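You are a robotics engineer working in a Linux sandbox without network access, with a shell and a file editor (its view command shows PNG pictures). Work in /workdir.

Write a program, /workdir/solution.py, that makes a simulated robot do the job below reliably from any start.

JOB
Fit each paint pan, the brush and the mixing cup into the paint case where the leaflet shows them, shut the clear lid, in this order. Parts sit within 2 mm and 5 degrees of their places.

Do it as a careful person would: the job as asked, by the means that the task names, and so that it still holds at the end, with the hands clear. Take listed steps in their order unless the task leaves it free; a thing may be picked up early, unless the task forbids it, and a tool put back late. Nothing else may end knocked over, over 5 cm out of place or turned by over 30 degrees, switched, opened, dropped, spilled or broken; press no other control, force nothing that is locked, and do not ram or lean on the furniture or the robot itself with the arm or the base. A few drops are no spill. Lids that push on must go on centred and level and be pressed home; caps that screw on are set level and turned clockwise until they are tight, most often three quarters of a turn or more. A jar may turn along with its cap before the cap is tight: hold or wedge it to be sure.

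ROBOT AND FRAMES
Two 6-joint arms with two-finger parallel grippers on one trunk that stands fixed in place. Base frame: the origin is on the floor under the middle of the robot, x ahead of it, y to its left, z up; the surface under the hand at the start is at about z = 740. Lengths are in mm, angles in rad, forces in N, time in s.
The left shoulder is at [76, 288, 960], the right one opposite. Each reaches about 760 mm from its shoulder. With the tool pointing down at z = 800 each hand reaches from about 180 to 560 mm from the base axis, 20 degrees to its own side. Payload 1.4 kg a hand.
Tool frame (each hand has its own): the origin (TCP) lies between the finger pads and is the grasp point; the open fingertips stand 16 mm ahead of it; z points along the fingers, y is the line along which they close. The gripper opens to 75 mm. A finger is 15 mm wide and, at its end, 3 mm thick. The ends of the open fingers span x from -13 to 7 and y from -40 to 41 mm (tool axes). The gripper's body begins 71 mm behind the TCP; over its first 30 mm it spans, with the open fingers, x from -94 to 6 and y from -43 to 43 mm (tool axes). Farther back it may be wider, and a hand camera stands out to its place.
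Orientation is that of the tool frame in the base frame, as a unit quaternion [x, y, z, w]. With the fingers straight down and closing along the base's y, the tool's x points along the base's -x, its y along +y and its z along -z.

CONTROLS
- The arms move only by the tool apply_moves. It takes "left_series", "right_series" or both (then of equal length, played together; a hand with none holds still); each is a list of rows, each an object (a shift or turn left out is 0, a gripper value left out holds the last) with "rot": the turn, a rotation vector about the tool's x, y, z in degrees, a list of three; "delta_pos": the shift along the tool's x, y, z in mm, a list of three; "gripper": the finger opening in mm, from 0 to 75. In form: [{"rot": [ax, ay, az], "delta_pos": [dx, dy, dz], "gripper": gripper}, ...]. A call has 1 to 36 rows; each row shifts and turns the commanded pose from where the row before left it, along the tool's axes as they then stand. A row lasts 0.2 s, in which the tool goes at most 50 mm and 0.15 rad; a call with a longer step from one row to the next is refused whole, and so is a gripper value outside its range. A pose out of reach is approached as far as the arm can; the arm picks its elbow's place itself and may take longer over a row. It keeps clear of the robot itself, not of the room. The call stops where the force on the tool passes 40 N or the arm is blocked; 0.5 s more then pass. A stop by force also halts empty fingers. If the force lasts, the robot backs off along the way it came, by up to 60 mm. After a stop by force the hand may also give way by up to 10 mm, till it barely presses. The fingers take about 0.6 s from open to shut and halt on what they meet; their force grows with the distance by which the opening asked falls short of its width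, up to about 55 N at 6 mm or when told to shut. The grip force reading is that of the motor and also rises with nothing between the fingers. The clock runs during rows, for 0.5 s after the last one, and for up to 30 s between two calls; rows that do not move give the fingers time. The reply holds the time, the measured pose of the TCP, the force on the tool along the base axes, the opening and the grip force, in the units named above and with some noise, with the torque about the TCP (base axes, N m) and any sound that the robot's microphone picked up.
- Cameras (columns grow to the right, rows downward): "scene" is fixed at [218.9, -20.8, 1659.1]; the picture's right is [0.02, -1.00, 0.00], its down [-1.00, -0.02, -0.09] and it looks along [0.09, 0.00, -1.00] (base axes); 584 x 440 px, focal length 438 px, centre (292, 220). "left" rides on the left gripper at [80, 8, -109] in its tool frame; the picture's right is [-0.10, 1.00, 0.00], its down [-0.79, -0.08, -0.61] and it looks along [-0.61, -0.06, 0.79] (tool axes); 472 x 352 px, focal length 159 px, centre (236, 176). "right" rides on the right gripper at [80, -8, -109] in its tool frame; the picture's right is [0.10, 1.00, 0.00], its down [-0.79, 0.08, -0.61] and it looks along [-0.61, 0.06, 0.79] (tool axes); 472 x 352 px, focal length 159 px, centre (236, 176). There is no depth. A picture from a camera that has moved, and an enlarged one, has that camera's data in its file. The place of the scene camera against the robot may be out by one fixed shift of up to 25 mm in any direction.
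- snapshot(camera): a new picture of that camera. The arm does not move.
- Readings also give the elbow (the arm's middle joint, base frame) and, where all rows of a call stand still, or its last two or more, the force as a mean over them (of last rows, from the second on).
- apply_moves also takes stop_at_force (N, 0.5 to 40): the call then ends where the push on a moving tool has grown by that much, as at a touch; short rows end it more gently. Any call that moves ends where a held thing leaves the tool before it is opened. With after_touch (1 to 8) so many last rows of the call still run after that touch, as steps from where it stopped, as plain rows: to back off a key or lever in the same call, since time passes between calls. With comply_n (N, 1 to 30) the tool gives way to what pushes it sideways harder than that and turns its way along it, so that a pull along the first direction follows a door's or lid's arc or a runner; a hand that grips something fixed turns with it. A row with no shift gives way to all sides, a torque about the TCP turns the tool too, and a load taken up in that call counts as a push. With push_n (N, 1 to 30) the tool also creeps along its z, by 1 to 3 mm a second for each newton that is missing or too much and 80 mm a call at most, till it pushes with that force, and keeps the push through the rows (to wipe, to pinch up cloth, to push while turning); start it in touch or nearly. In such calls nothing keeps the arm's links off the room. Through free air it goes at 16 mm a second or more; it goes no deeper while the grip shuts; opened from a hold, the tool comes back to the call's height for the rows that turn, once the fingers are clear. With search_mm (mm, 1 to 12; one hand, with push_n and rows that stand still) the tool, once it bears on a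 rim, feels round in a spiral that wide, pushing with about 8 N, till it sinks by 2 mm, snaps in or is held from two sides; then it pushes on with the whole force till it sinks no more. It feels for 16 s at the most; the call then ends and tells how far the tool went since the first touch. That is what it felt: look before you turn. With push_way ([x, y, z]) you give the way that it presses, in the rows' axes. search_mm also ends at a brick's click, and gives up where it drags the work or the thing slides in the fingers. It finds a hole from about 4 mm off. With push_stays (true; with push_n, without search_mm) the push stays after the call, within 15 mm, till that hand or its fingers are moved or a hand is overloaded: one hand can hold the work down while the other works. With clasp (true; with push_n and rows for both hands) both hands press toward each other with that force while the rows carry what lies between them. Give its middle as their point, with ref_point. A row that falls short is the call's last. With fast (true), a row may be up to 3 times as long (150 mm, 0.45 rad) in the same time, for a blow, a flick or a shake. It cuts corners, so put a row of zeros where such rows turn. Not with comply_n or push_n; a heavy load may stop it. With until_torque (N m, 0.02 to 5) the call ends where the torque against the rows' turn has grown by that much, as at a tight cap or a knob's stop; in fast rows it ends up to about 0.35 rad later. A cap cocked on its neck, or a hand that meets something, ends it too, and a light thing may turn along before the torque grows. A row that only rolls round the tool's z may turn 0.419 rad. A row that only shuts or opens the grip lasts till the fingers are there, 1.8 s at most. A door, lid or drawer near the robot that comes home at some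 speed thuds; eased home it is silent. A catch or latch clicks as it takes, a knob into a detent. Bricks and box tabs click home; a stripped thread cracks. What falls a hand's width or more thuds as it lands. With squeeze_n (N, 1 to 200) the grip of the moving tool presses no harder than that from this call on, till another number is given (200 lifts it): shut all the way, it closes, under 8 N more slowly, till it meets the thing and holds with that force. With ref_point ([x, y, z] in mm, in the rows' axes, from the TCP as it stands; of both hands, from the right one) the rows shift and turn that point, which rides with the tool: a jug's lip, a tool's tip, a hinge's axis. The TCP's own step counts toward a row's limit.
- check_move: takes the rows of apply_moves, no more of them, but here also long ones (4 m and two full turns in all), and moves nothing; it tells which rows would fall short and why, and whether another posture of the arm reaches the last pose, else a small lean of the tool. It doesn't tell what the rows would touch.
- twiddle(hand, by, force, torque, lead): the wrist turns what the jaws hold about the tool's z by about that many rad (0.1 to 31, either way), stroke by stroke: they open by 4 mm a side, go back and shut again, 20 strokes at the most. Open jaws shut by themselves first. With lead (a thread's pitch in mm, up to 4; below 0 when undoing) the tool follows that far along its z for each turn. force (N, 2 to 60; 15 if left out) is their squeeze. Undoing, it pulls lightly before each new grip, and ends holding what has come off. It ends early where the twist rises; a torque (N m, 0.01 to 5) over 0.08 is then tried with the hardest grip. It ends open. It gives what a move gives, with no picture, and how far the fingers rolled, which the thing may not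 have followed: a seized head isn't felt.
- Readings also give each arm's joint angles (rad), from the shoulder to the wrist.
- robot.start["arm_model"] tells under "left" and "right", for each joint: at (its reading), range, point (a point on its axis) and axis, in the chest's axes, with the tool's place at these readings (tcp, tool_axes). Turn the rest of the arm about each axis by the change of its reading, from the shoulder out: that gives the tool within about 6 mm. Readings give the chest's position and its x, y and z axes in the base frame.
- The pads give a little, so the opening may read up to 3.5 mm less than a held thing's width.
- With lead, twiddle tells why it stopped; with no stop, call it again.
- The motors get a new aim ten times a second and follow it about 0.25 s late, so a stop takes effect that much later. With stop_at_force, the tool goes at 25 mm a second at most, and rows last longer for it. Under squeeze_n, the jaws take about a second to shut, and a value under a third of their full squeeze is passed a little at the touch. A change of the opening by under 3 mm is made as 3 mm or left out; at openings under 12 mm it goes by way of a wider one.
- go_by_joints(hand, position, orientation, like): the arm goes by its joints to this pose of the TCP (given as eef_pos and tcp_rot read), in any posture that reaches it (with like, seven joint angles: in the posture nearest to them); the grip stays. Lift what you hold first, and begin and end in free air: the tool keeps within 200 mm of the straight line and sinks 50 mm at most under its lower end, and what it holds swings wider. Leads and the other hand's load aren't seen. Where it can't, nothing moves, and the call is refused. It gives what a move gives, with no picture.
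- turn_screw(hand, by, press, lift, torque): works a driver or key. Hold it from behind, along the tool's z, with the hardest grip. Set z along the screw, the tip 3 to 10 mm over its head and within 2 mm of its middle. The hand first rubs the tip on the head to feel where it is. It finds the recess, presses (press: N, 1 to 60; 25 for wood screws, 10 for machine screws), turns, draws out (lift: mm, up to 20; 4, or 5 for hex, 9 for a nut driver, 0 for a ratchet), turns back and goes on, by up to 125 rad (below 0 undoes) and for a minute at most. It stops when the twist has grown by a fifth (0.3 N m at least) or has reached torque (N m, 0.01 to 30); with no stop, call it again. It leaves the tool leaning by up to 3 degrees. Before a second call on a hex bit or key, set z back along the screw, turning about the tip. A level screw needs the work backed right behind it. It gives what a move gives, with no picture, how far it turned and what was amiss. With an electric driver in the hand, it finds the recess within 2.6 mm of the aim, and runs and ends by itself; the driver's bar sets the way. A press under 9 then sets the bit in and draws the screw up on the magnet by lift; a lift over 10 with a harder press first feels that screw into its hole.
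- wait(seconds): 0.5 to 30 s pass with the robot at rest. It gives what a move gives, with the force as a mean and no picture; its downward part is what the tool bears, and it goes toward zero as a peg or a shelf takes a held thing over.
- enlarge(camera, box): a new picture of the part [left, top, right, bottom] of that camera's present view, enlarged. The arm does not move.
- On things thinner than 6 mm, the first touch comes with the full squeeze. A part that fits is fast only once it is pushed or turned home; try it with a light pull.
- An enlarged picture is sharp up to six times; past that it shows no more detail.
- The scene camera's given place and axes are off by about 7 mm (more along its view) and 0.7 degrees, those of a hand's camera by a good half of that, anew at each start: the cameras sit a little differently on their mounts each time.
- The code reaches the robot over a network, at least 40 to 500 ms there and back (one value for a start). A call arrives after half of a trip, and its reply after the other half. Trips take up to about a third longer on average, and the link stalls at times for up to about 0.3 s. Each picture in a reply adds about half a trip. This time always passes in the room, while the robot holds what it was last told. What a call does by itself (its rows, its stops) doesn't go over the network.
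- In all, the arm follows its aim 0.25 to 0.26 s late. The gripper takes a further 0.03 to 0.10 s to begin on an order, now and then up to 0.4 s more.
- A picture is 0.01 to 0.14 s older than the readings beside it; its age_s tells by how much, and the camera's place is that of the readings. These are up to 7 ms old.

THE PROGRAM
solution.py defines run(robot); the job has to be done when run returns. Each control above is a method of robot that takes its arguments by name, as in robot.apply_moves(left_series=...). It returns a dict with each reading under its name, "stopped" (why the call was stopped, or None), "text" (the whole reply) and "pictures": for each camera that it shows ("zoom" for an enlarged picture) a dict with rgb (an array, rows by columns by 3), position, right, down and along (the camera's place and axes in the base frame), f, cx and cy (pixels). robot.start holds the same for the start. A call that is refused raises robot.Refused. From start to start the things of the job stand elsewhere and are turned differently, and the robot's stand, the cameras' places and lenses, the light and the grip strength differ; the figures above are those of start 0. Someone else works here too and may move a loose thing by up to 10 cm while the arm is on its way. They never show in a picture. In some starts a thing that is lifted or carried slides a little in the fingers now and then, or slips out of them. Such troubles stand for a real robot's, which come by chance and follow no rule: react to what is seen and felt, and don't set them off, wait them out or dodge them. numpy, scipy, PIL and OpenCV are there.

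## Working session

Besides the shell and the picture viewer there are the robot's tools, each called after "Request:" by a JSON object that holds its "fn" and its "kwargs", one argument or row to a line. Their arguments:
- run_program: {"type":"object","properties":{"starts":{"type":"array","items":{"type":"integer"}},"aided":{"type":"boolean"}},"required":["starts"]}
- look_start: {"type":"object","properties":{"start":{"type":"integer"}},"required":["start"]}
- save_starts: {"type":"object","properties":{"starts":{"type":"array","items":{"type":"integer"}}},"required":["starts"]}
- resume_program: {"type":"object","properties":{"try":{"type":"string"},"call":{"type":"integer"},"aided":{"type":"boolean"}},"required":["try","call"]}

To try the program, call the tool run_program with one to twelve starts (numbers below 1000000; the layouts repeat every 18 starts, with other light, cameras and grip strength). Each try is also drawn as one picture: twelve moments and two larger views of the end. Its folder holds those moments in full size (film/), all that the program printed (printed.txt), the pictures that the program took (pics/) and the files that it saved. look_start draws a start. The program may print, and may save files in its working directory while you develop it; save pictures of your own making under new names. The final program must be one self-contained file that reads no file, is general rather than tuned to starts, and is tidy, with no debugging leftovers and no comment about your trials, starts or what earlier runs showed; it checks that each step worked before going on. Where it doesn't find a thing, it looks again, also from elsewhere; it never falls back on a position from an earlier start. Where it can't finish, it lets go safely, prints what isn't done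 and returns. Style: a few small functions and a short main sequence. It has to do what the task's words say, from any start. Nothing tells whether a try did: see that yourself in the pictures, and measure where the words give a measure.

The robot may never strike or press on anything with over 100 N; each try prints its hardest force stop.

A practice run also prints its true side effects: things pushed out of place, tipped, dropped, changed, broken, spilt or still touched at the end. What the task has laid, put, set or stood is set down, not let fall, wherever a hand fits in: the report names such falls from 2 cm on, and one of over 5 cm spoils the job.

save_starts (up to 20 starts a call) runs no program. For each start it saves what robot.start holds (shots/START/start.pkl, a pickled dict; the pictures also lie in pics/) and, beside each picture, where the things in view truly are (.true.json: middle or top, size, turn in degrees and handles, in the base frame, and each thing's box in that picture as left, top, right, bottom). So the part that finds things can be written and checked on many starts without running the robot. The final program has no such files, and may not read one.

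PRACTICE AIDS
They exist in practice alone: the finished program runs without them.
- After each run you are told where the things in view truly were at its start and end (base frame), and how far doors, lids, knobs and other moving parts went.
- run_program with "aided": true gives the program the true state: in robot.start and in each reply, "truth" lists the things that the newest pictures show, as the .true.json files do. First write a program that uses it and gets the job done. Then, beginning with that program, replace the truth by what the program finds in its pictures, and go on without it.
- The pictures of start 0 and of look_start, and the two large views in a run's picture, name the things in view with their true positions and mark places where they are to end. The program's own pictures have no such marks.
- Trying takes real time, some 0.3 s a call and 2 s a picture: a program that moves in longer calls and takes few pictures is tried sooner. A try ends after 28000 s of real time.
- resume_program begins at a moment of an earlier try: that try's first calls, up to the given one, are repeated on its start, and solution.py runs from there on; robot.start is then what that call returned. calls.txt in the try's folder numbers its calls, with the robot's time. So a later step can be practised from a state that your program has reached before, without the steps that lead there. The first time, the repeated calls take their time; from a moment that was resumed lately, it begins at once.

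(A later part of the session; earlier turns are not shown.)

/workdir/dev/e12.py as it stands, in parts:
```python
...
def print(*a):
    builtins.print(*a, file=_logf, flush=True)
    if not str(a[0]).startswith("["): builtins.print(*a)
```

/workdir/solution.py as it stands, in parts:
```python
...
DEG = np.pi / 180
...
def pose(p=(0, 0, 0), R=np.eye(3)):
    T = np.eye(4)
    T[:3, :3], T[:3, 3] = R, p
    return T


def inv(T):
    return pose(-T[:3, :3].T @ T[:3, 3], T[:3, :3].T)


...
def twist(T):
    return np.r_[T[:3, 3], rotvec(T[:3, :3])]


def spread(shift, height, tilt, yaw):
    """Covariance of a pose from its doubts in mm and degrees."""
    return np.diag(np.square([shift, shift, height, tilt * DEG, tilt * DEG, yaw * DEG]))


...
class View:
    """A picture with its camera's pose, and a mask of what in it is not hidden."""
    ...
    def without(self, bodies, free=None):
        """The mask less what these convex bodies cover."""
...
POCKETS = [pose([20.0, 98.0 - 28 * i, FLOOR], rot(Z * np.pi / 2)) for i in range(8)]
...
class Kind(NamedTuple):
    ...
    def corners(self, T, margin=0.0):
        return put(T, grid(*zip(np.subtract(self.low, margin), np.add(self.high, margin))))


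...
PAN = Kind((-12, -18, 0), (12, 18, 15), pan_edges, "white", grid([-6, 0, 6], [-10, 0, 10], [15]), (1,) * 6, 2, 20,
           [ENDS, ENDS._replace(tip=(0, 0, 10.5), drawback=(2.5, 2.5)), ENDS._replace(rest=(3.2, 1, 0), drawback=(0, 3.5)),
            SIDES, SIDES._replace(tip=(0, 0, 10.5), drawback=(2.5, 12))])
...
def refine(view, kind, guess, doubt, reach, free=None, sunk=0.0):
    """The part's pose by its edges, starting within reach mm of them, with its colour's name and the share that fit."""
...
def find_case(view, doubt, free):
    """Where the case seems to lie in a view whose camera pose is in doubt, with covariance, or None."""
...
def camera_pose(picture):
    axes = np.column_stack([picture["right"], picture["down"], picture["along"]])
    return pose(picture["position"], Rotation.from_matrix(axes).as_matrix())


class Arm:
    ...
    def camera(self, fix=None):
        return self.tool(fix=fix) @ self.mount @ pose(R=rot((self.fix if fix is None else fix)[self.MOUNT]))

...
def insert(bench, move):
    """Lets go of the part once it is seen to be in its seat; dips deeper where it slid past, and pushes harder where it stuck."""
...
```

Request:
{"fn": "run_program", "kwargs": {
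  "starts": [153,154,155,156,157,158,159,160,161]
}}

```text
start 153: the program ran to its end; ended at 895 s after 402 calls; force stops 0; side effects: none; picture: runs/049_start153/film.png
truly, at the start (base frame, mm): red paint pan middle [324.0, -91.0, 747.0], turned 38.0 degrees; orange paint pan middle [361.0, 424.0, 747.0], turned -52.0 degrees; yellow paint pan middle [309.0, -206.0, 747.0], turned 171.0 degrees; green paint pan middle [621.0, 367.0, 747.0], turned 112.0 degrees; blue paint pan middle [382.0, -12.0, 747.0], turned 173.0 degrees; purple paint pan middle [472.0, -193.0, 747.0], turned 68.0 degrees; brown paint pan middle [467.0, 259.0, 747.0], turned -10.0 degrees; black paint pan middle [375.0, 119.0, 747.0], turned -122.0 degrees; paint brush middle [279.0, 118.0, 746.0], turned -119.0 degrees; mixing cup middle [373.0, 51.0, 748.0], turned 133.0 degrees; clear lid middle [551.0, 50.0, 787.0], turned to 130.0 degrees (shut 0.0, open 130.0); paint case middle [465.0, 50.0, 749.0], turned -90.0 degrees; leaflet middle [665.0, 30.0, 873.0], turned -99.0 degrees
truly, at the end (base frame, mm): red paint pan middle [484.0, 147.0, 756.0], turned 90.0 degrees; orange paint pan middle [485.0, 119.0, 756.0], turned -90.0 degrees; yellow paint pan middle [485.0, 91.0, 756.0], turned 90.0 degrees; green paint pan middle [485.0, 63.0, 756.0], turned -90.0 degrees; blue paint pan middle [485.0, 35.0, 756.0], turned 90.0 degrees; purple paint pan middle [484.0, 7.0, 756.0], turned 90.0 degrees; brown paint pan middle [485.0, -21.0, 756.0], turned -90.0 degrees; black paint pan middle [485.0, -49.0, 756.0], turned -90.0 degrees; paint brush middle [441.0, 77.0, 758.0], turned -90.0 degrees; mixing cup middle [441.0, -37.0, 757.0], turned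 96.0 degrees; clear lid middle [464.0, 49.0, 765.0], turned to -0.0 degrees (shut 0.0, open 130.0)
truly, parts that move: clear lid turns from 0 (shut) to 130 (open) degrees: 130 at the start, -0 to 130 on the way, -0 at the end
Done: all parts are in their places and the lid is shut.

start 154: the program ran to its end; ended at 1313 s after 499 calls; force stops 0; side effects: none; picture: runs/049_start154/film.png
truly, at the start (base frame, mm): red paint pan middle [370.0, -3.0, 747.0], turned -177.0 degrees; orange paint pan middle [483.0, 336.0, 747.0], turned -148.0 degrees; yellow paint pan middle [310.0, -103.0, 747.0], turned -5.0 degrees; green paint pan middle [282.0, 312.0, 747.0], turned -27.0 degrees; blue paint pan middle [305.0, 175.0, 747.0], turned -154.0 degrees; purple paint pan middle [406.0, -227.0, 747.0], turned 74.0 degrees; brown paint pan middle [290.0, 76.0, 747.0], turned 98.0 degrees; black paint pan middle [380.0, 231.0, 747.0], turned 81.0 degrees; paint brush middle [429.0, 378.0, 746.0], turned -55.0 degrees; mixing cup middle [566.0, -96.0, 748.0], turned -67.0 degrees; clear lid middle [551.0, 50.0, 787.0], turned to 130.0 degrees (shut 0.0, open 130.0); paint case middle [465.0, 50.0, 749.0], turned -90.0 degrees; leaflet middle [720.0, 42.0, 873.0], turned -93.0 degrees
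truly, at the end (base frame, mm): red paint pan middle [484.0, 147.0, 756.0], turned 90.0 degrees; orange paint pan middle [485.0, 119.0, 756.0], turned 90.0 degrees; yellow paint pan middle [485.0, 91.0, 756.0], turned -90.0 degrees; green paint pan middle [485.0, 63.0, 756.0], turned 90.0 degrees; blue paint pan middle [484.0, 36.0, 756.0], turned 90.0 degrees; purple paint pan middle [484.0, 8.0, 756.0], turned 90.0 degrees; brown paint pan middle [484.0, -20.0, 756.0], turned 90.0 degrees; black paint pan middle [484.0, -48.0, 756.0], turned 90.0 degrees; paint brush middle [441.0, 78.0, 758.0], turned -90.0 degrees; mixing cup middle [441.0, -36.0, 757.0], turned -111.0 degrees; clear lid middle [464.0, 49.0, 765.0], turned to -0.0 degrees (shut 0.0, open 130.0); paint case middle [465.0, 49.0, 749.0], turned -90.0 degrees
truly, parts that move: clear lid turns from 0 (shut) to 130 (open) degrees: 130 at the start, -0 to 130 on the way, -0 at the end
Done: all parts are in their places and the lid is shut.

start 155: the program ran to its end; ended at 1320 s after 498 calls; force stops 0; side effects: none; picture: runs/049_start155/film.png
truly, at the start (base frame, mm): red paint pan middle [475.0, -245.0, 747.0], turned 2.0 degrees; orange paint pan middle [271.0, 298.0, 747.0], turned -95.0 degrees; yellow paint pan middle [326.0, -32.0, 747.0], turned 60.0 degrees; green paint pan middle [476.0, 129.0, 747.0], turned -31.0 degrees; blue paint pan middle [320.0, 115.0, 747.0], turned -163.0 degrees; purple paint pan middle [519.0, -172.0, 747.0], turned -8.0 degrees; brown paint pan middle [287.0, 220.0, 747.0], turned -75.0 degrees; black paint pan middle [542.0, 281.0, 747.0], turned -142.0 degrees; paint brush middle [309.0, -349.0, 746.0], turned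 82.0 degrees; mixing cup middle [309.0, -168.0, 748.0], turned -179.0 degrees; clear lid middle [501.0, -50.0, 787.0], turned to 130.0 degrees (shut 0.0, open 130.0); paint case middle [415.0, -50.0, 749.0], turned -90.0 degrees; leaflet middle [684.0, -50.0, 873.0], turned -90.0 degrees
truly, at the end (base frame, mm): red paint pan middle [435.0, 47.0, 756.0], turned 90.0 degrees; orange paint pan middle [435.0, 19.0, 756.0], turned 90.0 degrees; yellow paint pan middle [434.0, -8.0, 756.0], turned 90.0 degrees; green paint pan middle [434.0, -36.0, 756.0], turned -90.0 degrees; blue paint pan middle [434.0, -64.0, 756.0], turned 90.0 degrees; purple paint pan middle [434.0, -92.0, 756.0], turned 90.0 degrees; brown paint pan middle [434.0, -120.0, 756.0], turned -90.0 degrees; black paint pan middle [434.0, -148.0, 756.0], turned 90.0 degrees; paint brush middle [391.0, -23.0, 758.0], turned -90.0 degrees; mixing cup middle [391.0, -136.0, 757.0], turned 153.0 degrees; clear lid middle [414.0, -51.0, 765.0], turned to -0.0 degrees (shut 0.0, open 130.0); paint case middle [414.0, -51.0, 749.0], turned -90.0 degrees
truly, parts that move: clear lid turns from 0 (shut) to 130 (open) degrees: 130 at the start, -0 to 130 on the way, -0 at the end
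Done: all parts are in their places and the lid is shut.

start 156: the program ran to its end; ended at 922 s after 379 calls; force stops 0; side effects: none; picture: runs/049_start156/film.png
truly, at the start (base frame, mm): red paint pan middle [616.0, -98.0, 747.0], turned -161.0 degrees; orange paint pan middle [335.0, 327.0, 747.0], turned -50.0 degrees; yellow paint pan middle [280.0, -157.0, 747.0], turned 168.0 degrees; green paint pan middle [436.0, 464.0, 747.0], turned -153.0 degrees; blue paint pan middle [328.0, 255.0, 747.0], turned -172.0 degrees; purple paint pan middle [312.0, -89.0, 747.0], turned 137.0 degrees; brown paint pan middle [493.0, 281.0, 747.0], turned -2.0 degrees; black paint pan middle [334.0, 173.0, 747.0], turned -48.0 degrees; paint brush middle [262.0, 198.0, 746.0], turned 93.0 degrees; mixing cup middle [462.0, -112.0, 748.0], turned -74.0 degrees; clear lid middle [551.0, 100.0, 787.0], turned to 130.0 degrees (shut 0.0, open 130.0); paint case middle [465.0, 100.0, 749.0], turned -90.0 degrees; leaflet middle [706.0, 179.0, 873.0], turned -97.0 degrees
truly, at the end (base frame, mm): red paint pan middle [484.0, 199.0, 756.0], turned -90.0 degrees; orange paint pan middle [484.0, 170.0, 756.0], turned -90.0 degrees; yellow paint pan middle [484.0, 143.0, 756.0], turned 90.0 degrees; green paint pan middle [485.0, 114.0, 756.0], turned 90.0 degrees; blue paint pan middle [484.0, 86.0, 756.0], turned 90.0 degrees; purple paint pan middle [484.0, 58.0, 756.0], turned 90.0 degrees; brown paint pan middle [484.0, 30.0, 756.0], turned -90.0 degrees; black paint pan middle [484.0, 2.0, 756.0], turned -90.0 degrees; paint brush middle [441.0, 129.0, 758.0], turned -90.0 degrees; mixing cup middle [441.0, 14.0, 757.0], turned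 -55.0 degrees; clear lid middle [463.0, 100.0, 765.0], turned to -0.0 degrees (shut 0.0, open 130.0); paint case middle [464.0, 100.0, 749.0], turned -90.0 degrees
truly, parts that move: clear lid turns from 0 (shut) to 130 (open) degrees: 130 at the start, -0 to 130 on the way, -0 at the end
Done: all parts are in their places and the lid is shut.

start 157: the program ran to its end; ended at 1141 s after 461 calls; force stops 0; side effects: none; picture: runs/049_start157/film.png
truly, at the start (base frame, mm): red paint pan middle [269.0, 57.0, 747.0], turned 9.0 degrees; orange paint pan middle [542.0, 111.0, 747.0], turned -50.0 degrees; yellow paint pan middle [448.0, -236.0, 747.0], turned 6.0 degrees; green paint pan middle [416.0, 324.0, 747.0], turned -33.0 degrees; blue paint pan middle [403.0, 243.0, 747.0], turned 121.0 degrees; purple paint pan middle [370.0, -336.0, 747.0], turned -85.0 degrees; brown paint pan middle [265.0, 218.0, 747.0], turned 96.0 degrees; black paint pan middle [572.0, 254.0, 747.0], turned -8.0 degrees; paint brush middle [263.0, 147.0, 746.0], turned 156.0 degrees; mixing cup middle [348.0, -233.0, 748.0], turned 28.0 degrees; clear lid middle [501.0, 0.0, 787.0], turned to 130.0 degrees (shut 0.0, open 130.0); paint case middle [415.0, 0.0, 749.0], turned -90.0 degrees; leaflet middle [684.0, 0.0, 873.0], turned -90.0 degrees
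truly, at the end (base frame, mm): red paint pan middle [434.0, 97.0, 756.0], turned 90.0 degrees; orange paint pan middle [434.0, 70.0, 756.0], turned -90.0 degrees; yellow paint pan middle [434.0, 42.0, 756.0], turned 90.0 degrees; green paint pan middle [435.0, 14.0, 756.0], turned -90.0 degrees; blue paint pan middle [434.0, -14.0, 756.0], turned 90.0 degrees; purple paint pan middle [434.0, -42.0, 756.0], turned 90.0 degrees; brown paint pan middle [434.0, -70.0, 756.0], turned 90.0 degrees; black paint pan middle [435.0, -98.0, 756.0], turned -90.0 degrees; paint brush middle [392.0, 27.0, 758.0], turned -90.0 degrees; mixing cup middle [391.0, -86.0, 757.0], turned 12.0 degrees; clear lid middle [414.0, 0.0, 765.0], turned to -0.0 degrees (shut 0.0, open 130.0)
truly, parts that move: clear lid turns from 0 (shut) to 130 (open) degrees: 130 at the start, -0 to 130 on the way, -0 at the end
Done: all parts are in their places and the lid is shut.

start 158: the program ran to its end; ended at 832 s after 377 calls; force stops 0; side effects: none; picture: runs/049_start158/film.png
truly, at the start (base frame, mm): red paint pan middle [305.0, -52.0, 747.0], turned 31.0 degrees; orange paint pan middle [250.0, 296.0, 747.0], turned 83.0 degrees; yellow paint pan middle [425.0, -205.0, 747.0], turned -85.0 degrees; green paint pan middle [332.0, 160.0, 747.0], turned -80.0 degrees; blue paint pan middle [225.0, 180.0, 747.0], turned -57.0 degrees; purple paint pan middle [327.0, 20.0, 747.0], turned 162.0 degrees; brown paint pan middle [540.0, 340.0, 747.0], turned -22.0 degrees; black paint pan middle [487.0, 339.0, 747.0], turned -78.0 degrees; paint brush middle [297.0, -183.0, 746.0], turned -105.0 degrees; mixing cup middle [372.0, -139.0, 748.0], turned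 2.0 degrees; clear lid middle [501.0, 100.0, 787.0], turned to 130.0 degrees (shut 0.0, open 130.0); paint case middle [415.0, 100.0, 749.0], turned -90.0 degrees; leaflet middle [621.0, -29.0, 873.0], turned -101.0 degrees
truly, at the end (base frame, mm): red paint pan middle [435.0, 198.0, 756.0], turned 90.0 degrees; orange paint pan middle [434.0, 170.0, 756.0], turned -90.0 degrees; yellow paint pan middle [435.0, 142.0, 756.0], turned -90.0 degrees; green paint pan middle [434.0, 114.0, 756.0], turned -90.0 degrees; blue paint pan middle [435.0, 86.0, 756.0], turned -90.0 degrees; purple paint pan middle [435.0, 58.0, 756.0], turned 90.0 degrees; brown paint pan middle [434.0, 30.0, 756.0], turned -90.0 degrees; black paint pan middle [435.0, 2.0, 756.0], turned -90.0 degrees; paint brush middle [391.0, 128.0, 758.0], turned -90.0 degrees; mixing cup middle [391.0, 14.0, 757.0], turned -90.0 degrees; clear lid middle [414.0, 100.0, 765.0], turned to -0.0 degrees (shut 0.0, open 130.0); paint case middle [414.0, 100.0, 749.0], turned -90.0 degrees
truly, parts that move: clear lid turns from 0 (shut) to 130 (open) degrees: 130 at the start, -0 to 130 on the way, -0 at the end
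Done: all parts are in their places and the lid is shut.

start 159: the program ran to its end; ended at 1172 s after 495 calls; force stops 0; side effects: none; picture: runs/049_start159/film.png
truly, at the start (base frame, mm): red paint pan middle [425.0, -189.0, 747.0], turned -162.0 degrees; orange paint pan middle [358.0, 406.0, 747.0], turned 133.0 degrees; yellow paint pan middle [438.0, -109.0, 747.0], turned 90.0 degrees; green paint pan middle [464.0, 288.0, 747.0], turned -108.0 degrees; blue paint pan middle [357.0, 195.0, 747.0], turned -133.0 degrees; purple paint pan middle [564.0, -149.0, 747.0], turned 76.0 degrees; brown paint pan middle [523.0, 386.0, 747.0], turned 33.0 degrees; black paint pan middle [270.0, 51.0, 747.0], turned 26.0 degrees; paint brush middle [316.0, -159.0, 746.0], turned -122.0 degrees; mixing cup middle [327.0, -26.0, 748.0], turned 164.0 degrees; clear lid middle [551.0, 100.0, 787.0], turned to 130.0 degrees (shut 0.0, open 130.0); paint case middle [465.0, 100.0, 749.0], turned -90.0 degrees; leaflet middle [710.0, 84.0, 873.0], turned -89.0 degrees
truly, at the end (base frame, mm): red paint pan middle [485.0, 198.0, 756.0], turned -90.0 degrees; orange paint pan middle [486.0, 170.0, 756.0], turned 90.0 degrees; yellow paint pan middle [485.0, 142.0, 756.0], turned 90.0 degrees; green paint pan middle [485.0, 114.0, 756.0], turned 90.0 degrees; blue paint pan middle [485.0, 86.0, 756.0], turned 90.0 degrees; purple paint pan middle [485.0, 58.0, 756.0], turned 90.0 degrees; brown paint pan middle [485.0, 30.0, 756.0], turned -90.0 degrees; black paint pan middle [485.0, 1.0, 756.0], turned 90.0 degrees; paint brush middle [443.0, 128.0, 758.0], turned -90.0 degrees; mixing cup middle [442.0, 14.0, 757.0], turned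 -175.0 degrees; clear lid middle [464.0, 100.0, 765.0], turned to -0.0 degrees (shut 0.0, open 130.0); paint case middle [465.0, 100.0, 749.0], turned -90.0 degrees
truly, parts that move: clear lid turns from 0 (shut) to 130 (open) degrees: 130 at the start, -0 to 130 on the way, -0 at the end
Done: all parts are in their places and the lid is shut.

start 160: the program ran to its end; ended at 906 s after 406 calls; force stops 0; side effects: none; picture: runs/049_start160/film.png
truly, at the start (base frame, mm): red paint pan middle [408.0, -188.0, 747.0], turned -31.0 degrees; orange paint pan middle [399.0, 209.0, 747.0], turned 142.0 degrees; yellow paint pan middle [339.0, 116.0, 747.0], turned 130.0 degrees; green paint pan middle [374.0, 31.0, 747.0], turned -151.0 degrees; blue paint pan middle [470.0, 208.0, 747.0], turned 80.0 degrees; purple paint pan middle [254.0, -19.0, 747.0], turned -109.0 degrees; brown paint pan middle [276.0, 219.0, 747.0], turned -28.0 degrees; black paint pan middle [570.0, 383.0, 747.0], turned -175.0 degrees; paint brush middle [315.0, -193.0, 746.0], turned 70.0 degrees; mixing cup middle [491.0, -221.0, 748.0], turned 14.0 degrees; clear lid middle [551.0, 0.0, 787.0], turned to 130.0 degrees (shut 0.0, open 130.0)
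truly, at the end (base frame, mm): red paint pan middle [484.0, 98.0, 756.0], turned 90.0 degrees; orange paint pan middle [485.0, 70.0, 756.0], turned 90.0 degrees; yellow paint pan middle [485.0, 41.0, 756.0], turned 90.0 degrees; green paint pan middle [484.0, 13.0, 756.0], turned 90.0 degrees; blue paint pan middle [485.0, -14.0, 756.0], turned 90.0 degrees; purple paint pan middle [484.0, -42.0, 756.0], turned -90.0 degrees; brown paint pan middle [484.0, -71.0, 756.0], turned -90.0 degrees; black paint pan middle [485.0, -98.0, 756.0], turned 90.0 degrees; paint brush middle [442.0, 26.0, 758.0], turned -90.0 degrees; mixing cup middle [441.0, -86.0, 757.0], turned 49.0 degrees; clear lid middle [464.0, -1.0, 765.0], turned to -0.0 degrees (shut 0.0, open 130.0)
truly, parts that move: clear lid turns from 0 (shut) to 130 (open) degrees: 130 at the start, -0 to 130 on the way, -0 at the end
Done: all parts are in their places and the lid is shut.

start 161: the program ran to its end; ended at 1185 s after 460 calls; force stops 0; side effects: none; picture: runs/049_start161/film.png
truly, at the start (base frame, mm): red paint pan middle [633.0, -203.0, 747.0], turned 163.0 degrees; orange paint pan middle [415.0, 197.0, 747.0], turned -80.0 degrees; yellow paint pan middle [486.0, -123.0, 747.0], turned 175.0 degrees; green paint pan middle [602.0, 303.0, 747.0], turned 25.0 degrees; blue paint pan middle [429.0, 371.0, 747.0], turned 100.0 degrees; purple paint pan middle [389.0, 3.0, 747.0], turned -86.0 degrees; brown paint pan middle [518.0, 291.0, 747.0], turned 49.0 degrees; black paint pan middle [481.0, 165.0, 747.0], turned 45.0 degrees; paint brush middle [428.0, 283.0, 746.0], turned -35.0 degrees; mixing cup middle [718.0, -247.0, 748.0], turned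 65.0 degrees; clear lid middle [651.0, 100.0, 787.0], turned to 130.0 degrees (shut 0.0, open 130.0)
truly, at the end (base frame, mm): red paint pan middle [585.0, 198.0, 756.0], turned -90.0 degrees; orange paint pan middle [585.0, 170.0, 756.0], turned 90.0 degrees; yellow paint pan middle [585.0, 142.0, 756.0], turned 90.0 degrees; green paint pan middle [585.0, 114.0, 756.0], turned -90.0 degrees; blue paint pan middle [585.0, 86.0, 756.0], turned -90.0 degrees; purple paint pan middle [585.0, 58.0, 756.0], turned -90.0 degrees; brown paint pan middle [585.0, 29.0, 756.0], turned -90.0 degrees; black paint pan middle [585.0, 1.0, 756.0], turned -90.0 degrees; paint brush middle [543.0, 127.0, 758.0], turned -90.0 degrees; mixing cup middle [542.0, 13.0, 757.0], turned 85.0 degrees; clear lid middle [564.0, 99.0, 765.0], turned to -0.0 degrees (shut 0.0, open 130.0)
truly, parts that move: clear lid turns from 0 (shut) to 130 (open) degrees: 130 at the start, -0 to 130 on the way, -0 at the end
Done: all parts are in their places and the lid is shut.
```

```bash
cd /workdir && ls runs/049_start160/pics | grep png | tail -42 | tr '\n' ' '; cat > dev/t148.py <<'E'
import sys, json, numpy as np
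sys.path.insert(0,'/workdir')
from solution import *
from PIL import Image
np.set_printoptions(precision=2, suppress=True)
def load(d,n):
    j=json.load(open(d+n+'.json')); j['rgb']=np.array(Image.open(d+n+'.png').convert('RGB'))
    return j
BODIES=[PAN.corners(P,1.0) for P in POCKETS]
def view_of(d,n,origin,corr=np.eye(4),doubt=spread(15,15,4,4),extra=()):
    p=load(d,n)
    v=View(p, corr@pose(-np.array(origin))@camera_pose(p))
    dark=cv2.dilate((v.rgb.max(2)<0).astype('u1'),np.ones((5,5)))
    r=find_case(v, doubt, v.without(BODIES+list(extra)) if doubt[0,0]<20 else v.free)
    if r is None: return None, corr
    v.camera=inv(r[0])@v.camera
    return v, inv(r[0])@corr
if __name__=='__main__':
    d='runs/048_start148/pics/'; o=[465,0,756.]
    for wide,zooms in (('301_left',['302','309']),('312_left',['313','320']),('323_left',['324','330']),('355_left',['356','362']),('390_left',['391','397','401'])):
        v,corr=view_of(d,wide,o)
        print(wide, v is not None, twist(corr))
        for n in zooms:
            v,corr=view_of(d,n+'_zoom',o,corr,spread(1.5,1.5,0.7,0.7))
            if v is None: print(n,'no case'); continue
            out=[]
            for name,i in (('brown',6),('black',7)):
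                T,c,sh=refine(v,PAN,POCKETS[i],spread(2,2,4,3),3)
                out.append(f"{c} {T[:3,3]-POCKETS[i][:3,3]} tilt {twist(inv(POCKETS[i])@T)[3:]/DEG} sh {sh:.2f}")
            print(n, v.camera[:3,3], *out, sep='\n   ')
E
python dev/t148.py
```

```text
318_left.png 319_zoom.png 325_zoom.png 329_zoom.png 335_right.png 336_zoom.png 339_zoom.png 343_right.png 353_right.png 354_zoom.png 357_zoom.png 364_right.png 365_zoom.png 371_zoom.png 374_right.png 375_zoom.png 381_zoom.png 385_zoom.png 390_right.png 391_zoom.png 394_zoom.png 397_zoom.png 401_right.png 402_zoom.png 408_zoom.png 413_zoom.png 416_right.png 417_zoom.png 418_zoom.png 419_zoom.png 420_zoom.png 421_zoom.png 422_zoom.png 423_zoom.png 424_zoom.png 425_zoom.png 426_zoom.png 430_right.png 438_right.png 439_zoom.png 453_right.png 454_zoom.png 301_left True [-1.28  5.31  0.37  0.04  0.06  0.03]
302
   [27.01 30.43 95.38]
   brown [1.1  0.22 3.05] tilt [-1.29  4.99  1.35] sh 0.77
   table [ 0.75 -0.76  3.07] tilt [ 0.55 -0.78  0.2 ] sh 0.14
309 no case
312_left True [-2.28  2.74 -1.3   0.04  0.06  0.02]
313 no case
320 no case
323_left True [-3.32  3.04 -2.51  0.04  0.07  0.02]
324 no case
330 no case
355_left True [-3.74  2.08 -2.74  0.03  0.06  0.03]
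356 no case
362 no case
390_left True [-0.44  9.88 -1.77  0.05  0.08  0.02]
391 no case
397
   [29.69 47.36 72.12]
   brown [-0.27 -0.05 -0.22] tilt [-0.14  0.09 -0.08] sh 1.00
   black [ 0.23 -0.67  1.02] tilt [-1.08  2.42 -0.71] sh 1.00
401
   [37.92 44.42 96.03]
   brown [ 0.92 -0.17 -0.42] tilt [ 0.73 -0.18 -1.3 ] sh 1.00
   black [ 0.74 -0.84 -0.51] tilt [ 0.7  -0.12 -1.25] sh 1.00
```

View /workdir/runs/049_start160/film.png

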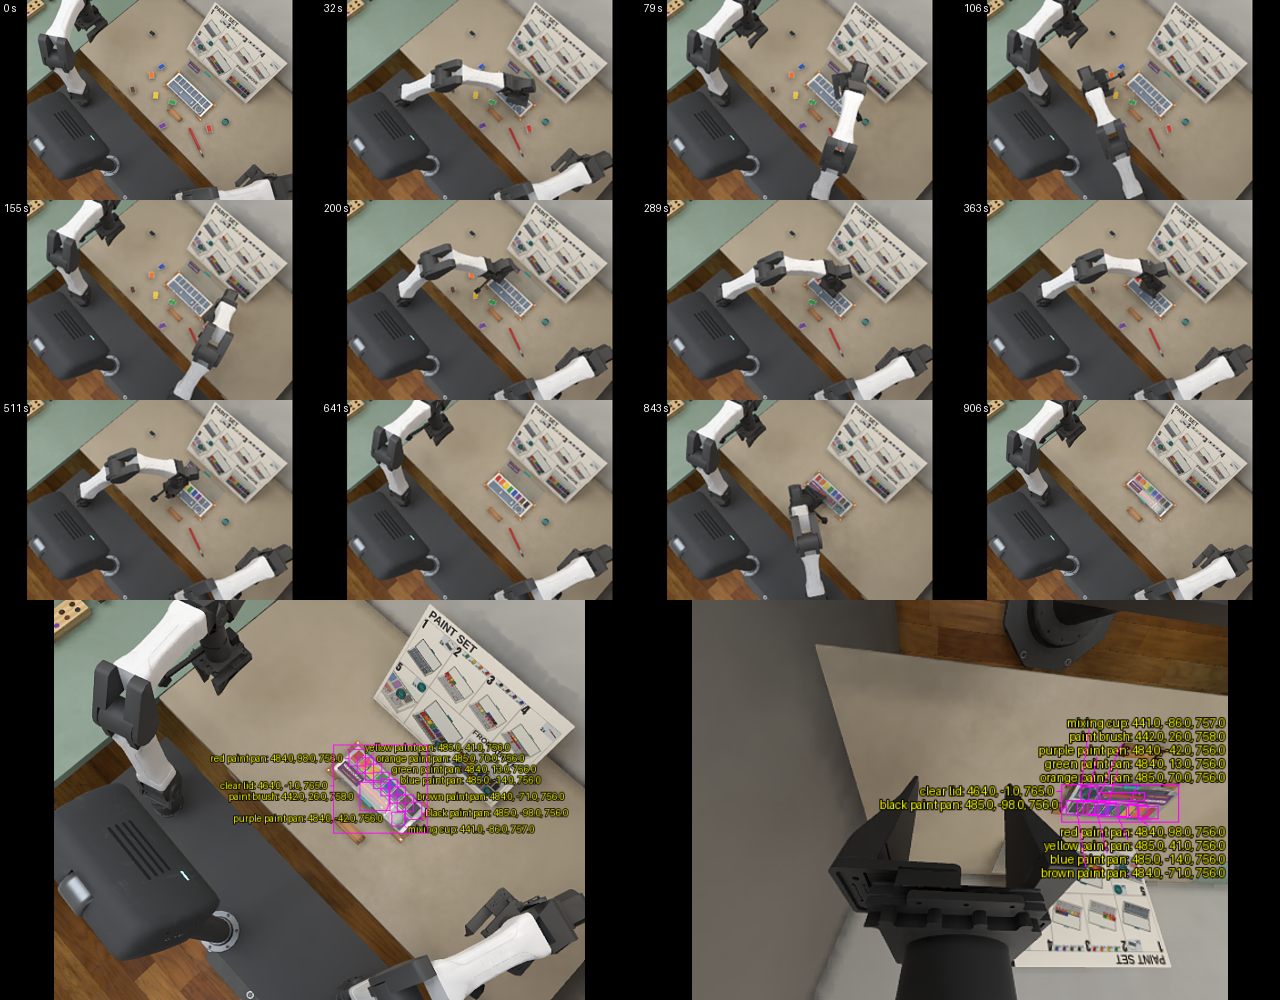

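```bash
cd /workdir && cat mk.sh && cat dev/e12.py && ./mk.sh dev/e12.py
```

```text
#!/bin/sh
cd /workdir && cat src/[0-9]_*.py dev/hook.py $@ > solution.py && python -c "import ast;ast.parse(open('solution.py').read())" && wc -l solution.py
STATE["steps"] = True
import builtins
_logf = open("log.txt", "w")
def print(*a):
    builtins.print(*a, file=_logf, flush=True)
    if not str(a[0]).startswith("["): builtins.print(*a)
1649 solution.py
```

Request:
{"fn": "run_program", "kwargs": {
  "starts": [148,160],
  "aided": true
}}

```text
start 148: the program ran to its end; ended at 1096 s after 477 calls; force stops 0; side effects: none; picture: runs/050_start148/film.png
truly, at the start (base frame, mm): red paint pan middle [415.0, -240.0, 747.0], turned -28.0 degrees; orange paint pan middle [346.0, 118.0, 747.0], turned -9.0 degrees; yellow paint pan middle [402.0, -176.0, 747.0], turned -44.0 degrees; green paint pan middle [382.0, 26.0, 747.0], turned 139.0 degrees; blue paint pan middle [309.0, 211.0, 747.0], turned 37.0 degrees; purple paint pan middle [477.0, -303.0, 747.0], turned 7.0 degrees; brown paint pan middle [465.0, 193.0, 747.0], turned 41.0 degrees; black paint pan middle [397.0, 361.0, 747.0], turned -126.0 degrees; paint brush middle [572.0, -205.0, 746.0], turned 84.0 degrees; mixing cup middle [272.0, -121.0, 748.0], turned 94.0 degrees; clear lid middle [551.0, 0.0, 787.0], turned to 130.0 degrees (shut 0.0, open 130.0); paint case middle [465.0, 0.0, 749.0], turned -90.0 degrees; leaflet middle [717.0, 42.0, 873.0], turned -93.0 degrees
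truly, at the end (base frame, mm): red paint pan middle [485.0, 98.0, 756.0], turned 90.0 degrees; orange paint pan middle [485.0, 70.0, 756.0], turned -90.0 degrees; yellow paint pan middle [485.0, 42.0, 756.0], turned -90.0 degrees; green paint pan middle [485.0, 14.0, 756.0], turned 90.0 degrees; blue paint pan middle [485.0, -14.0, 756.0], turned 90.0 degrees; purple paint pan middle [485.0, -42.0, 756.0], turned 90.0 degrees; brown paint pan middle [485.0, -70.0, 756.0], turned -90.0 degrees; black paint pan middle [485.0, -98.0, 756.0], turned 90.0 degrees; paint brush middle [442.0, 29.0, 758.0], turned -90.0 degrees; mixing cup middle [442.0, -86.0, 757.0], turned 0.0 degrees; clear lid middle [464.0, 0.0, 765.0], turned to -0.0 degrees (shut 0.0, open 130.0)
truly, parts that move: clear lid turns from 0 (shut) to 130 (open) degrees: 130 at the start, -0 to 130 on the way, -0 at the end
Trying again: the black part would not go in.
Done: all parts are in their places and the lid is shut.

start 160: the program ran to its end; ended at 881 s after 394 calls; force stops 0; side effects: none; picture: runs/050_start160/film.png
truly, at the start (base frame, mm): red paint pan middle [408.0, -188.0, 747.0], turned -31.0 degrees; orange paint pan middle [399.0, 209.0, 747.0], turned 142.0 degrees; yellow paint pan middle [339.0, 116.0, 747.0], turned 130.0 degrees; green paint pan middle [374.0, 31.0, 747.0], turned -151.0 degrees; blue paint pan middle [470.0, 208.0, 747.0], turned 80.0 degrees; purple paint pan middle [254.0, -19.0, 747.0], turned -109.0 degrees; brown paint pan middle [276.0, 219.0, 747.0], turned -28.0 degrees; black paint pan middle [570.0, 383.0, 747.0], turned -175.0 degrees; paint brush middle [315.0, -193.0, 746.0], turned 70.0 degrees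; mixing cup middle [491.0, -221.0, 748.0], turned 14.0 degrees; clear lid middle [551.0, 0.0, 787.0], turned to 130.0 degrees (shut 0.0, open 130.0)
truly, at the end (base frame, mm): red paint pan middle [485.0, 98.0, 756.0], turned 90.0 degrees; orange paint pan middle [485.0, 71.0, 756.0], turned 90.0 degrees; yellow paint pan middle [485.0, 43.0, 756.0], turned 90.0 degrees; green paint pan middle [485.0, 15.0, 756.0], turned 90.0 degrees; blue paint pan middle [485.0, -13.0, 756.0], turned 90.0 degrees; purple paint pan middle [485.0, -42.0, 756.0], turned -90.0 degrees; brown paint pan middle [485.0, -69.0, 756.0], turned -90.0 degrees; black paint pan middle [485.0, -97.0, 756.0], turned 90.0 degrees; paint brush middle [442.0, 29.0, 758.0], turned -90.0 degrees; mixing cup middle [441.0, -85.0, 757.0], turned 51.0 degrees; clear lid middle [464.0, 0.0, 765.0], turned to -0.0 degrees (shut 0.0, open 130.0)
truly, parts that move: clear lid turns from 0 (shut) to 130 (open) degrees: 130 at the start, -0 to 130 on the way, -0 at the end
Done: all parts are in their places and the lid is shut.
```

```bash
cd /workdir && cp final_new1.py solution.py; grep -n "MOVE black" runs/050_start148/log.txt; awk '/MOVE black/{f=1} /MOVE brush/{f=0} f' runs/050_start148/log.txt | grep -v "slide_in want \[ 1[03]" | cut -c1-200; grep brush runs/050_start1{48,60}/log.txt | cut -c1-230
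```

```text
115:[544s #75] MOVE black left w36 o52 lean 22 tip 7.5 rest 1 [-66. 364. -16.] -> [ 20. -98.  -6.] -90
175:[756s #98] MOVE black left w36 o52 lean 30 tip 7.5 rest 1 [-65. 365. -16.] -> [ 20. -98.  -6.] -90
[544s #75] MOVE black left w36 o52 lean 22 tip 7.5 rest 1 [-66. 364. -16.] -> [ 20. -98.  -6.] -90
[547s #75]   route 2 [array([11., 28., 59.]), array([-69., 359.,  45.])] 0.4s
[559s #76]   cal left False [-0.  0.  0.  0.  0.  0.]
[559s #77]    sight_loose black [-69.  365.1 -15.5] yaw 53.4 tilt [ 0.4 -0.3] | guess [-65.6 363.8 -16. ] sh 1.00 op 52.0 true [-67. 360. -16.] yaw -126.0 tilt 0.0
[563s #77]        lower want [-72.5 360.3   9.4] got [-74.1 359.4   7.5] F [0.3, 0.9, 3.1]
[564s #78]    sight_loose black [-68.1 365.  -15.1] yaw 53.5 tilt [-0.1 -0.9] | guess [-68.9 365.1 -15.5] sh 1.00 op 52.0 true [-67. 360. -16.] yaw -126.0 tilt 0.0
[567s #78]        lower want [-71.7 360.1   9.9] got [-73.1 359.3   8.5] F [0.4, 1.2, 2.7]
[568s #79]    sight_loose black [-68.  365.1 -15.1] yaw 53.5 tilt [-0.2 -0.9] | guess [-68.2 364.9 -15.1] sh 1.00 op 52.0 true [-67. 360. -16.] yaw -126.0 tilt 0.0
[573s #79]   route 2 [array([16., 20., 46.]), array([ 20., -88.,  42.])] 0.6s
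[584s #81]    sight_held black [  23.5 -100.    24. ] yaw -90.9 tilt [-7.1 10.9] | guess [ 23.8 -99.9  24.1] sh 1.00 op 35.4 true [ 23. -99.  19.] yaw 89.0 tilt 13.0
[589s #81]        lower want [ 22.8 -99.6   2.2] got [  24.3 -100.1    6. ] yaw -90.5 tilt [-7.   9.8] F [0.5, -0.3, 2.9]
[600s #81]        slide_in want [ 17.8 -95.7  -9. ] got [ 26.6 -97.8  -1.8] yaw -89.8 tilt [-2.5  2.9] F [-10.3, 9.9, 0.4]
[600s #82]   cal left False [ 0.  0. -0.  0.  0.  0.]
[600s #82]    sight_held black [ 26.7 -97.9  -1.7] yaw -89.8 tilt [-2.5  3. ] | guess [ 26.6 -97.8  -1.8] sh 1.00 op 35.4 true [ 20. -98.  -6.] yaw 90.0 tilt 4.0
[608s #84]    sight_held black [  16.2 -103.9   14.3] yaw -90.8 tilt [-5.9  9.4] | guess [  16.1 -103.9   14.1] sh 1.00 op 35.4 true [  15. -103.    9.] yaw 89.0 tilt 11.0
[612s #84]        lower want [ 22.8 -99.6   2.2] got [ 23.8 -98.4   4.3] yaw -90.6 tilt [-6.8  9.8] F [1.5, 1.3, 3.4]
[614s #84]        slide_in want [  6.6 -99.6  -1.6] got [  16.5 -101.2    2.2] yaw -91.0 tilt [-5.  10.8] F [-0.6, 2.0, 1.6]
[617s #84]        slide_in want [ 11.  -82.1  -6.7] got [ 18.5 -98.3   1. ] yaw -90.6 tilt [-6.1  9.2] F [-5.1, 2.9, 2.0]
[618s #84]        slide_in want [ 11.1 -88.3 -10.4] got [  18.7 -100.6   -1.7] yaw -90.8 tilt [-6.3  9.6] F [1.5, -0.6, 2.3]
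[624s #84]        slide_in want [ 17.  -94.9  -9.2] got [ 28.2 -98.1  -1.1] yaw -89.7 tilt [-2.5  2.8] F [-9.7, 9.5, 1.1]
[624s #85]   cal left False [ 0. -0. -0.  0.  0.  0.]
[624s #85]    sight_held black [ 28.1 -98.1  -1.2] yaw -89.7 tilt [-2.5  3. ] | guess [ 28.2 -98.1  -1.1] sh 1.00 op 35.4 true [ 20. -98.  -6.] yaw 90.0 tilt 4.0
[632s #87]    sight_held black [  15.5 -104.3   14.3] yaw -90.6 tilt [-5.2  9.5] | guess [  15.6 -104.3   14.3] sh 1.00 op 35.4 true [  15. -104.   10.] yaw 89.0 tilt 11.0
[636s #87]        lower want [ 22.8 -99.6   2.2] got [ 21.5 -97.8   3.8] yaw -90.7 tilt [-6.4  9.6] F [-4.9, 5.0, 5.4]
[639s #87]        slide_in want [  2.9 -99.7  -1.4] got [  15.9 -100.9    2.9] yaw -91.0 tilt [-4.8 10.9] F [-2.7, 3.7, 3.2]
[642s #87]        slide_in want [  8.3 -77.9  -7.6] got [ 16.8 -98.5   2. ] yaw -90.7 tilt [-5.4  9.6] F [0.4, -0.3, 5.5]
[643s #87]        slide_in want [  8.3 -85.6 -11.4] got [ 16.6 -99.8   2.3] yaw -90.8 tilt [-5.5  9.7] F [-2.3, 3.6, 4.8]
[650s #87]        slide_in want [ 16.3 -94.2  -9.4] got [ 26.6 -98.2  -1.7] yaw -89.8 tilt [-2.4  2.8] F [-10.2, 10.0, 1.2]
[650s #88]   cal left False [0. 0. 0. 0. 0. 0.]
[650s #88]    sight_held black [ 26.6 -98.2  -1.7] yaw -89.8 tilt [-2.2  2.7] | guess [ 26.6 -98.2  -1.7] sh 1.00 op 35.4 true [ 20. -98.  -6.] yaw 90.0 tilt 4.0
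[657s #90]    sight_held black [  18.9 -105.1   18.7] yaw -90.6 tilt [-6.6 10.3] | guess [  18.9 -105.2   18.7] sh 1.00 op 35.4 true [  18. -104.   14.] yaw 89.0 tilt 12.0
[661s #90]        lower want [ 22.8 -99.6   2.2] got [ 23.6 -98.5   4. ] yaw -90.6 tilt [-6.7 10. ] F [2.1, -0.1, 4.1]
[664s #90]        slide_in want [  3.  -99.5  -1.5] got [  16.3 -101.7    0. ] yaw -91.1 tilt [-4.8 10.9] F [0.5, 0.8, 2.1]
[667s #90]        slide_in want [  8.4 -77.8  -7.7] got [ 18.1 -97.5  -1.7] yaw -90.6 tilt [-6.  9.] F [-0.4, -1.3, 1.9]
[668s #90]        slide_in want [  8.4 -85.5 -11.5] got [ 18.8 -99.2  -1.9] yaw -90.7 tilt [-6.1  9.5] F [1.5, -1.1, 4.3]
[674s #90]        slide_in want [ 16.3 -94.2  -9.4] got [ 25.8 -98.2  -1.8] yaw -89.9 tilt [-2.5  2.8] F [-10.4, 10.6, 1.0]
[674s #91]   cal left False [-0. -0. -0.  0.  0.  0.]
[674s #91]    sight_held black [ 25.8 -98.2  -1.8] yaw -90.1 tilt [-2.3  2.8] | guess [ 25.8 -98.2  -1.8] sh 0.99 op 35.4 true [ 20. -98.  -6.] yaw 90.0 tilt 4.0
[682s #93]    sight_held black [  17.8 -105.4   19.2] yaw -90.9 tilt [-6.5 10.2] | guess [  17.8 -105.2   19.1] sh 1.00 op 35.4 true [  17. -104.   15.] yaw 89.0 tilt 12.0
[686s #93]        lower want [ 22.8 -99.6   2.2] got [ 23.2 -97.7   3.6] yaw -90.4 tilt [-6.4 10.3] F [1.2, 0.9, 5.0]
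[688s #93]        slide_in want [  3.  -99.5  -1. ] got [  15.5 -101.     2.7] yaw -91.0 tilt [-4.6 11.3] F [-4.9, 5.1, 2.5]
[691s #93]        slide_in want [  8.4 -77.7  -7.3] got [ 16.6 -97.2   2. ] yaw -90.6 tilt [-5.6  9. ] F [-3.5, 1.0, 4.4]
[693s #93]        slide_in want [  8.4 -85.5 -11.5] got [ 16.8 -99.3   2.1] yaw -90.7 tilt [-5.7  9.4] F [-3.9, 3.1, 6.5]
[699s #93]        slide_in want [ 16.3 -94.2  -9.4] got [ 25.7 -98.6  -2.1] yaw -89.8 tilt [-2.5  2.8] F [-10.9, 10.3, 3.0]
[699s #94]   cal left False [-0. -0. -0.  0.  0.  0.]
[699s #94]    sight_held black [ 25.6 -98.3  -2.1] yaw -89.7 tilt [-2.4  2.8] | guess [ 25.7 -98.6  -2.1] sh 0.98 op 35.4 true [ 20. -98.  -6.] yaw 90.0 tilt 3.0
[706s #96]    sight_held black [  18.1 -105.9   21.8] yaw -90.9 tilt [-6.1 10.1] | guess [  18.1 -105.9   21.9] sh 1.00 op 35.4 true [  17. -106.   18.] yaw 89.0 tilt 12.0
[710s #96]        lower want [ 22.8 -99.6   2.2] got [  23.9 -100.2   -0.1] yaw -90.7 tilt [-6.7  9.9] F [2.2, -0.3, 3.4]
[713s #96]        slide_in want [  2.9 -99.6   0.3] got [  16.1 -102.5   -0. ] yaw -91.2 tilt [-4.6 11. ] F [3.8, -2.0, 1.7]
[716s #96]        slide_in want [  8.2 -77.9  -6. ] got [ 17.9 -97.6  -2.8] yaw -90.6 tilt [-5.8  9.1] F [3.3, -2.4, 3.1]
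[718s #96]        slide_in want [  8.4 -85.5 -11.5] got [ 18.6 -99.1  -2.7] yaw -90.8 tilt [-5.8  9.6] F [2.9, -2.2, 4.6]
[724s #96]        slide_in want [ 16.3 -94.2  -9.4] got [ 24.4 -98.4  -2.5] yaw -89.9 tilt [-2.2  3. ] F [-8.1, 6.7, 1.3]
[724s #97]   cal left False [-0. -0. -0.  0.  0.  0.]
[724s #97]    sight_held black [ 24.4 -98.5  -2.4] yaw -89.9 tilt [-2.1  2.9] | guess [ 24.4 -98.4  -2.5] sh 1.00 op 35.4 true [ 20. -98.  -6.] yaw 90.0 tilt 4.0
[729s #97]   route 2 [array([ 7., 30., 55.]), array([-69., 359.,  45.])] 0.5s
[744s #98]   cal left False [ 0. -0. -0.  0.  0.  0.]
Trying again: the black part would not go in.
[756s #98] MOVE black left w36 o52 lean 30 tip 7.5 rest 1 [-65. 365. -16.] -> [ 20. -98.  -6.] -90
[759s #99]   cal left False [-0.  0.  0.  0.  0.  0.]
[759s #100]    sight_loose black [-64.9 365.2 -15.4] yaw 53.4 tilt [ 0.2 -0.6] | guess [-65.5 365.1 -16. ] sh 1.00 op 52.4 true [-63. 361. -16.] yaw -127.0 tilt 0.0
[763s #100]        lower want [-69.7 358.7   9.4] got [-73.7 358.5   3.5] F [0.6, 0.8, 4.2]
[764s #101]    sight_loose black [-63.4 365.4 -14.6] yaw 53.4 tilt [-0.3 -0.8] | guess [-64.9 365.2 -15.4] sh 1.00 op 52.4 true [-63. 361. -16.] yaw -127.0 tilt 0.0
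[768s #101]        lower want [-68.3 358.9  10.3] got [-71.4 359.4   5.7] F [1.4, 1.4, 3.0]
[769s #102]    sight_loose black [-63.4 365.7 -14.7] yaw 53.5 tilt [-0.3 -0.9] | guess [-63.5 365.3 -14.6] sh 1.00 op 52.4 true [-63. 361. -16.] yaw -127.0 tilt 0.0
[772s #102]        lower want [-68.2 359.2  10.1] got [-69.8 359.4   6.9] F [1.4, 0.1, 3.6]
[773s #103]    sight_loose black [-63.6 365.6 -14.8] yaw 53.4 tilt [-0.3 -0.8] | guess [-63.5 365.6 -14.7] sh 1.00 op 52.4 true [-63. 361. -16.] yaw -127.0 tilt 0.0
[778s #103]   route 2 [array([-42., 213.,  48.]), array([ 20., -87.,  40.])] 0.4s
[790s #105]    sight_held black [ 24.  -98.5  27.2] yaw -90.6 tilt [-7.4 11.4] | guess [ 24.  -98.5  27. ] sh 1.00 op 35.2 true [ 23. -98.  22.] yaw 89.0 tilt 13.0
[794s #105]        lower want [ 22.8 -99.6   2.3] got [ 22.4 -97.6   3.1] yaw -90.5 tilt [-6.6  9.7] F [1.8, 0.1, 2.8]
[805s #105]        slide_in want [ 17.7 -95.6  -9.4] got [ 19.9 -99.1  -3.3] yaw -90.6 tilt [-1.6  2.7] F [-11.6, 8.8, 1.4]
[805s #106]    sight_held black [ 20.3 -98.   -3.1] yaw -90.6 tilt [-1.6  2.4] | guess [ 20.6 -98.   -3.1] sh 1.00 op 35.2 true [ 20. -98.  -5.] yaw 89.0 tilt 3.0
[810s #107]    in_seat black [ 20.4 -98.   -6.6] yaw 90.0 tilt [-0.  -0.1] | guess [ 20.  -98.   -6.5] sh 1.00 op 44.2 true [ 21. -99.  -7.] yaw 90.0 tilt 0.0
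runs/050_start148/log.txt:[810s #107] MOVE brush right w12 o28 lean -12 tip -4 rest 1 [ 109. -209.  -10.] -> [-120. -120.  -10.] 135
runs/050_start148/log.txt:[837s #109]    sight_loose brush [ 104.2 -206.3  -10.7] yaw 83.9 tilt [-0.  -0.1] | guess [ 109.4 -208.9  -10. ] sh 1.00 op 29.1 true [ 108. -206.  -16.] yaw 84.0 tilt 0.0
runs/050_start148/log.txt:[843s #110]    sight_loose brush [ 105.5 -206.   -11.3] yaw 83.8 tilt [-0. -0.] | guess [ 104.2 -206.3  -10.7] sh 1.00 op 29.1 true [ 108. -206.  -16.] yaw 84.0 tilt 0.0
runs/050_start148/log.txt:[848s #111]    sight_loose brush [ 105.5 -205.9  -11.6] yaw 83.8 tilt [0. 0.] | guess [ 105.5 -206.   -11.3] sh 1.00 op 29.1 true [ 108. -206.  -16.] yaw 84.0 tilt 0.0
runs/050_start148/log.txt:[873s #112] MOVE brush right w12 o28 lean 12 tip -4 rest 1 [-118. -120.  -10.] -> [-23.  28.   2.] -90
runs/050_start148/log.txt:[878s #114]    sight_loose brush [-116.3 -118.9   -9.9] yaw 135.2 tilt [-0.2  0.2] | guess [-118.3 -119.5  -10. ] sh 1.00 op 27.9 true [-116. -119.  -18.] yaw 135.0 tilt 34.0
runs/050_start148/log.txt:[883s #115]    sight_loose brush [-116.5 -118.5   -9.8] yaw 134.9 tilt [-0.2  0.2] | guess [-116.3 -118.9   -9.9] sh 0.97 op 27.7 true [-116. -119.  -18.] yaw 135.0 tilt 34.0
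runs/050_start148/log.txt:[904s #117]    sight_held brush [-20.5  28.2  27.9] yaw -90.1 tilt [-0.1 -0.4] | guess [-21.1  27.7  27.9] sh 0.95 op 10.9 true [-20.  28.  19.] yaw -90.0 tilt 30.0
runs/050_start148/log.txt:[913s #118]    sight_held brush [-22.7  28.7   2.5] yaw -90.1 tilt [-0.   0.1] | guess [-22.6  28.7   2.5] sh 0.96 op 10.9 true [-23.  28.  -7.] yaw -90.0 tilt 30.0
runs/050_start148/log.txt:[919s #119]    in_seat brush [-23.2  28.9   2.2] yaw -90.0 tilt [-0.  -0.6] | guess [-23.  28.   2.] sh 1.00 op 19.9 true [-23.  28.  -6.] yaw -90.0 tilt 34.0
runs/050_start148/log.txt:[930s #121]    in_seat brush [-23.2  28.4   2.4] yaw -89.8 tilt [ 0.  -0.4] | guess [-23.  28.   2.] sh 0.97 op 75.0 true [-23.  28.  -6.] yaw -90.0 tilt 34.0
runs/050_start148/log.txt:[997s #140]    in_seat brush [-23.   28.9   2.1] yaw -90.2 tilt [0.  0.4] | guess [-23.  28.   2.] sh 1.00 op 75.0 true [-22.  29.  -6.] yaw -90.0 tilt 34.0
runs/050_start160/log.txt:[613s #92] MOVE brush right w12 o28 lean 0 tip -4 rest 1 [-150. -193.  -10.] -> [-120. -120.  -10.] 135
runs/050_start160/log.txt:[631s #94]    sight_loose brush [-149.8 -192.5   -9.9] yaw 69.7 tilt [-0.  -0.1] | guess [-149.9 -193.   -10. ] sh 1.00 op 29.5 true [-149. -194.  -16.] yaw 70.0 tilt 0.0
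runs/050_start160/log.txt:[636s #95]    sight_loose brush [-149.2 -192.1  -10. ] yaw 69.6 tilt [-0.  -0.1] | guess [-149.8 -192.5   -9.9] sh 0.95 op 29.5 true [-149. -194.  -16.] yaw 70.0 tilt 0.0
runs/050_start160/log.txt:[640s #96]    sight_loose brush [-149.4 -192.    -9.9] yaw 69.7 tilt [-0.1 -0.1] | guess [-149.2 -192.1  -10. ] sh 0.99 op 29.5 true [-149. -194.  -16.] yaw 70.0 tilt 0.0
runs/050_start160/log.txt:[661s #97] MOVE brush right w12 o28 lean 12 tip -4 rest 1 [-120. -118.  -10.] -> [-23.  28.   2.] -90
runs/050_start160/log.txt:[682s #99]    sight_loose brush [-118.4 -117.6  -10. ] yaw 135.6 tilt [-0.1  0.1] | guess [-120.  -117.6  -10. ] sh 1.00 op 27.9 true [-118. -118.  -18.] yaw 136.0 tilt 23.0
runs/050_start160/log.txt:[687s #100]    sight_loose brush [-118.5 -117.7  -10.1] yaw 135.5 tilt [-0.2  0.2] | guess [-118.4 -117.6  -10. ] sh 1.00 op 27.9 true [-118. -118.  -18.] yaw 136.0 tilt 23.0
runs/050_start160/log.txt:[709s #102]    sight_held brush [-21.9  26.2  26.1] yaw -89.7 tilt [-0.3  0.5] | guess [-21.7  26.4  26.4] sh 0.96 op 10.8 true [-22.  26.  17.] yaw -90.0 tilt 12.0
runs/050_start160/log.txt:[717s #103]    sight_held brush [-22.6  28.2   2.6] yaw -90.1 tilt [-0.  -0.1] | guess [-22.6  28.2   2.6] sh 0.92 op 10.8 true [-22.  28.  -5.] yaw -90.0 tilt 12.0
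runs/050_start160/log.txt:[722s #104]    in_seat brush [-22.8  28.7   2.1] yaw -90.0 tilt [ 0.  -0.4] | guess [-23.  28.   2.] sh 1.00 op 19.7 true [-23.  28.  -5.] yaw -90.0 tilt 12.0
runs/050_start160/log.txt:[778s #121]    in_seat brush [-22.8  28.7   2.2] yaw -90.2 tilt [0.  0.3] | guess [-23.  28.   2.] sh 0.98 op 75.0 true [-22.  29.  -5.] yaw -90.0 tilt 11.0
```

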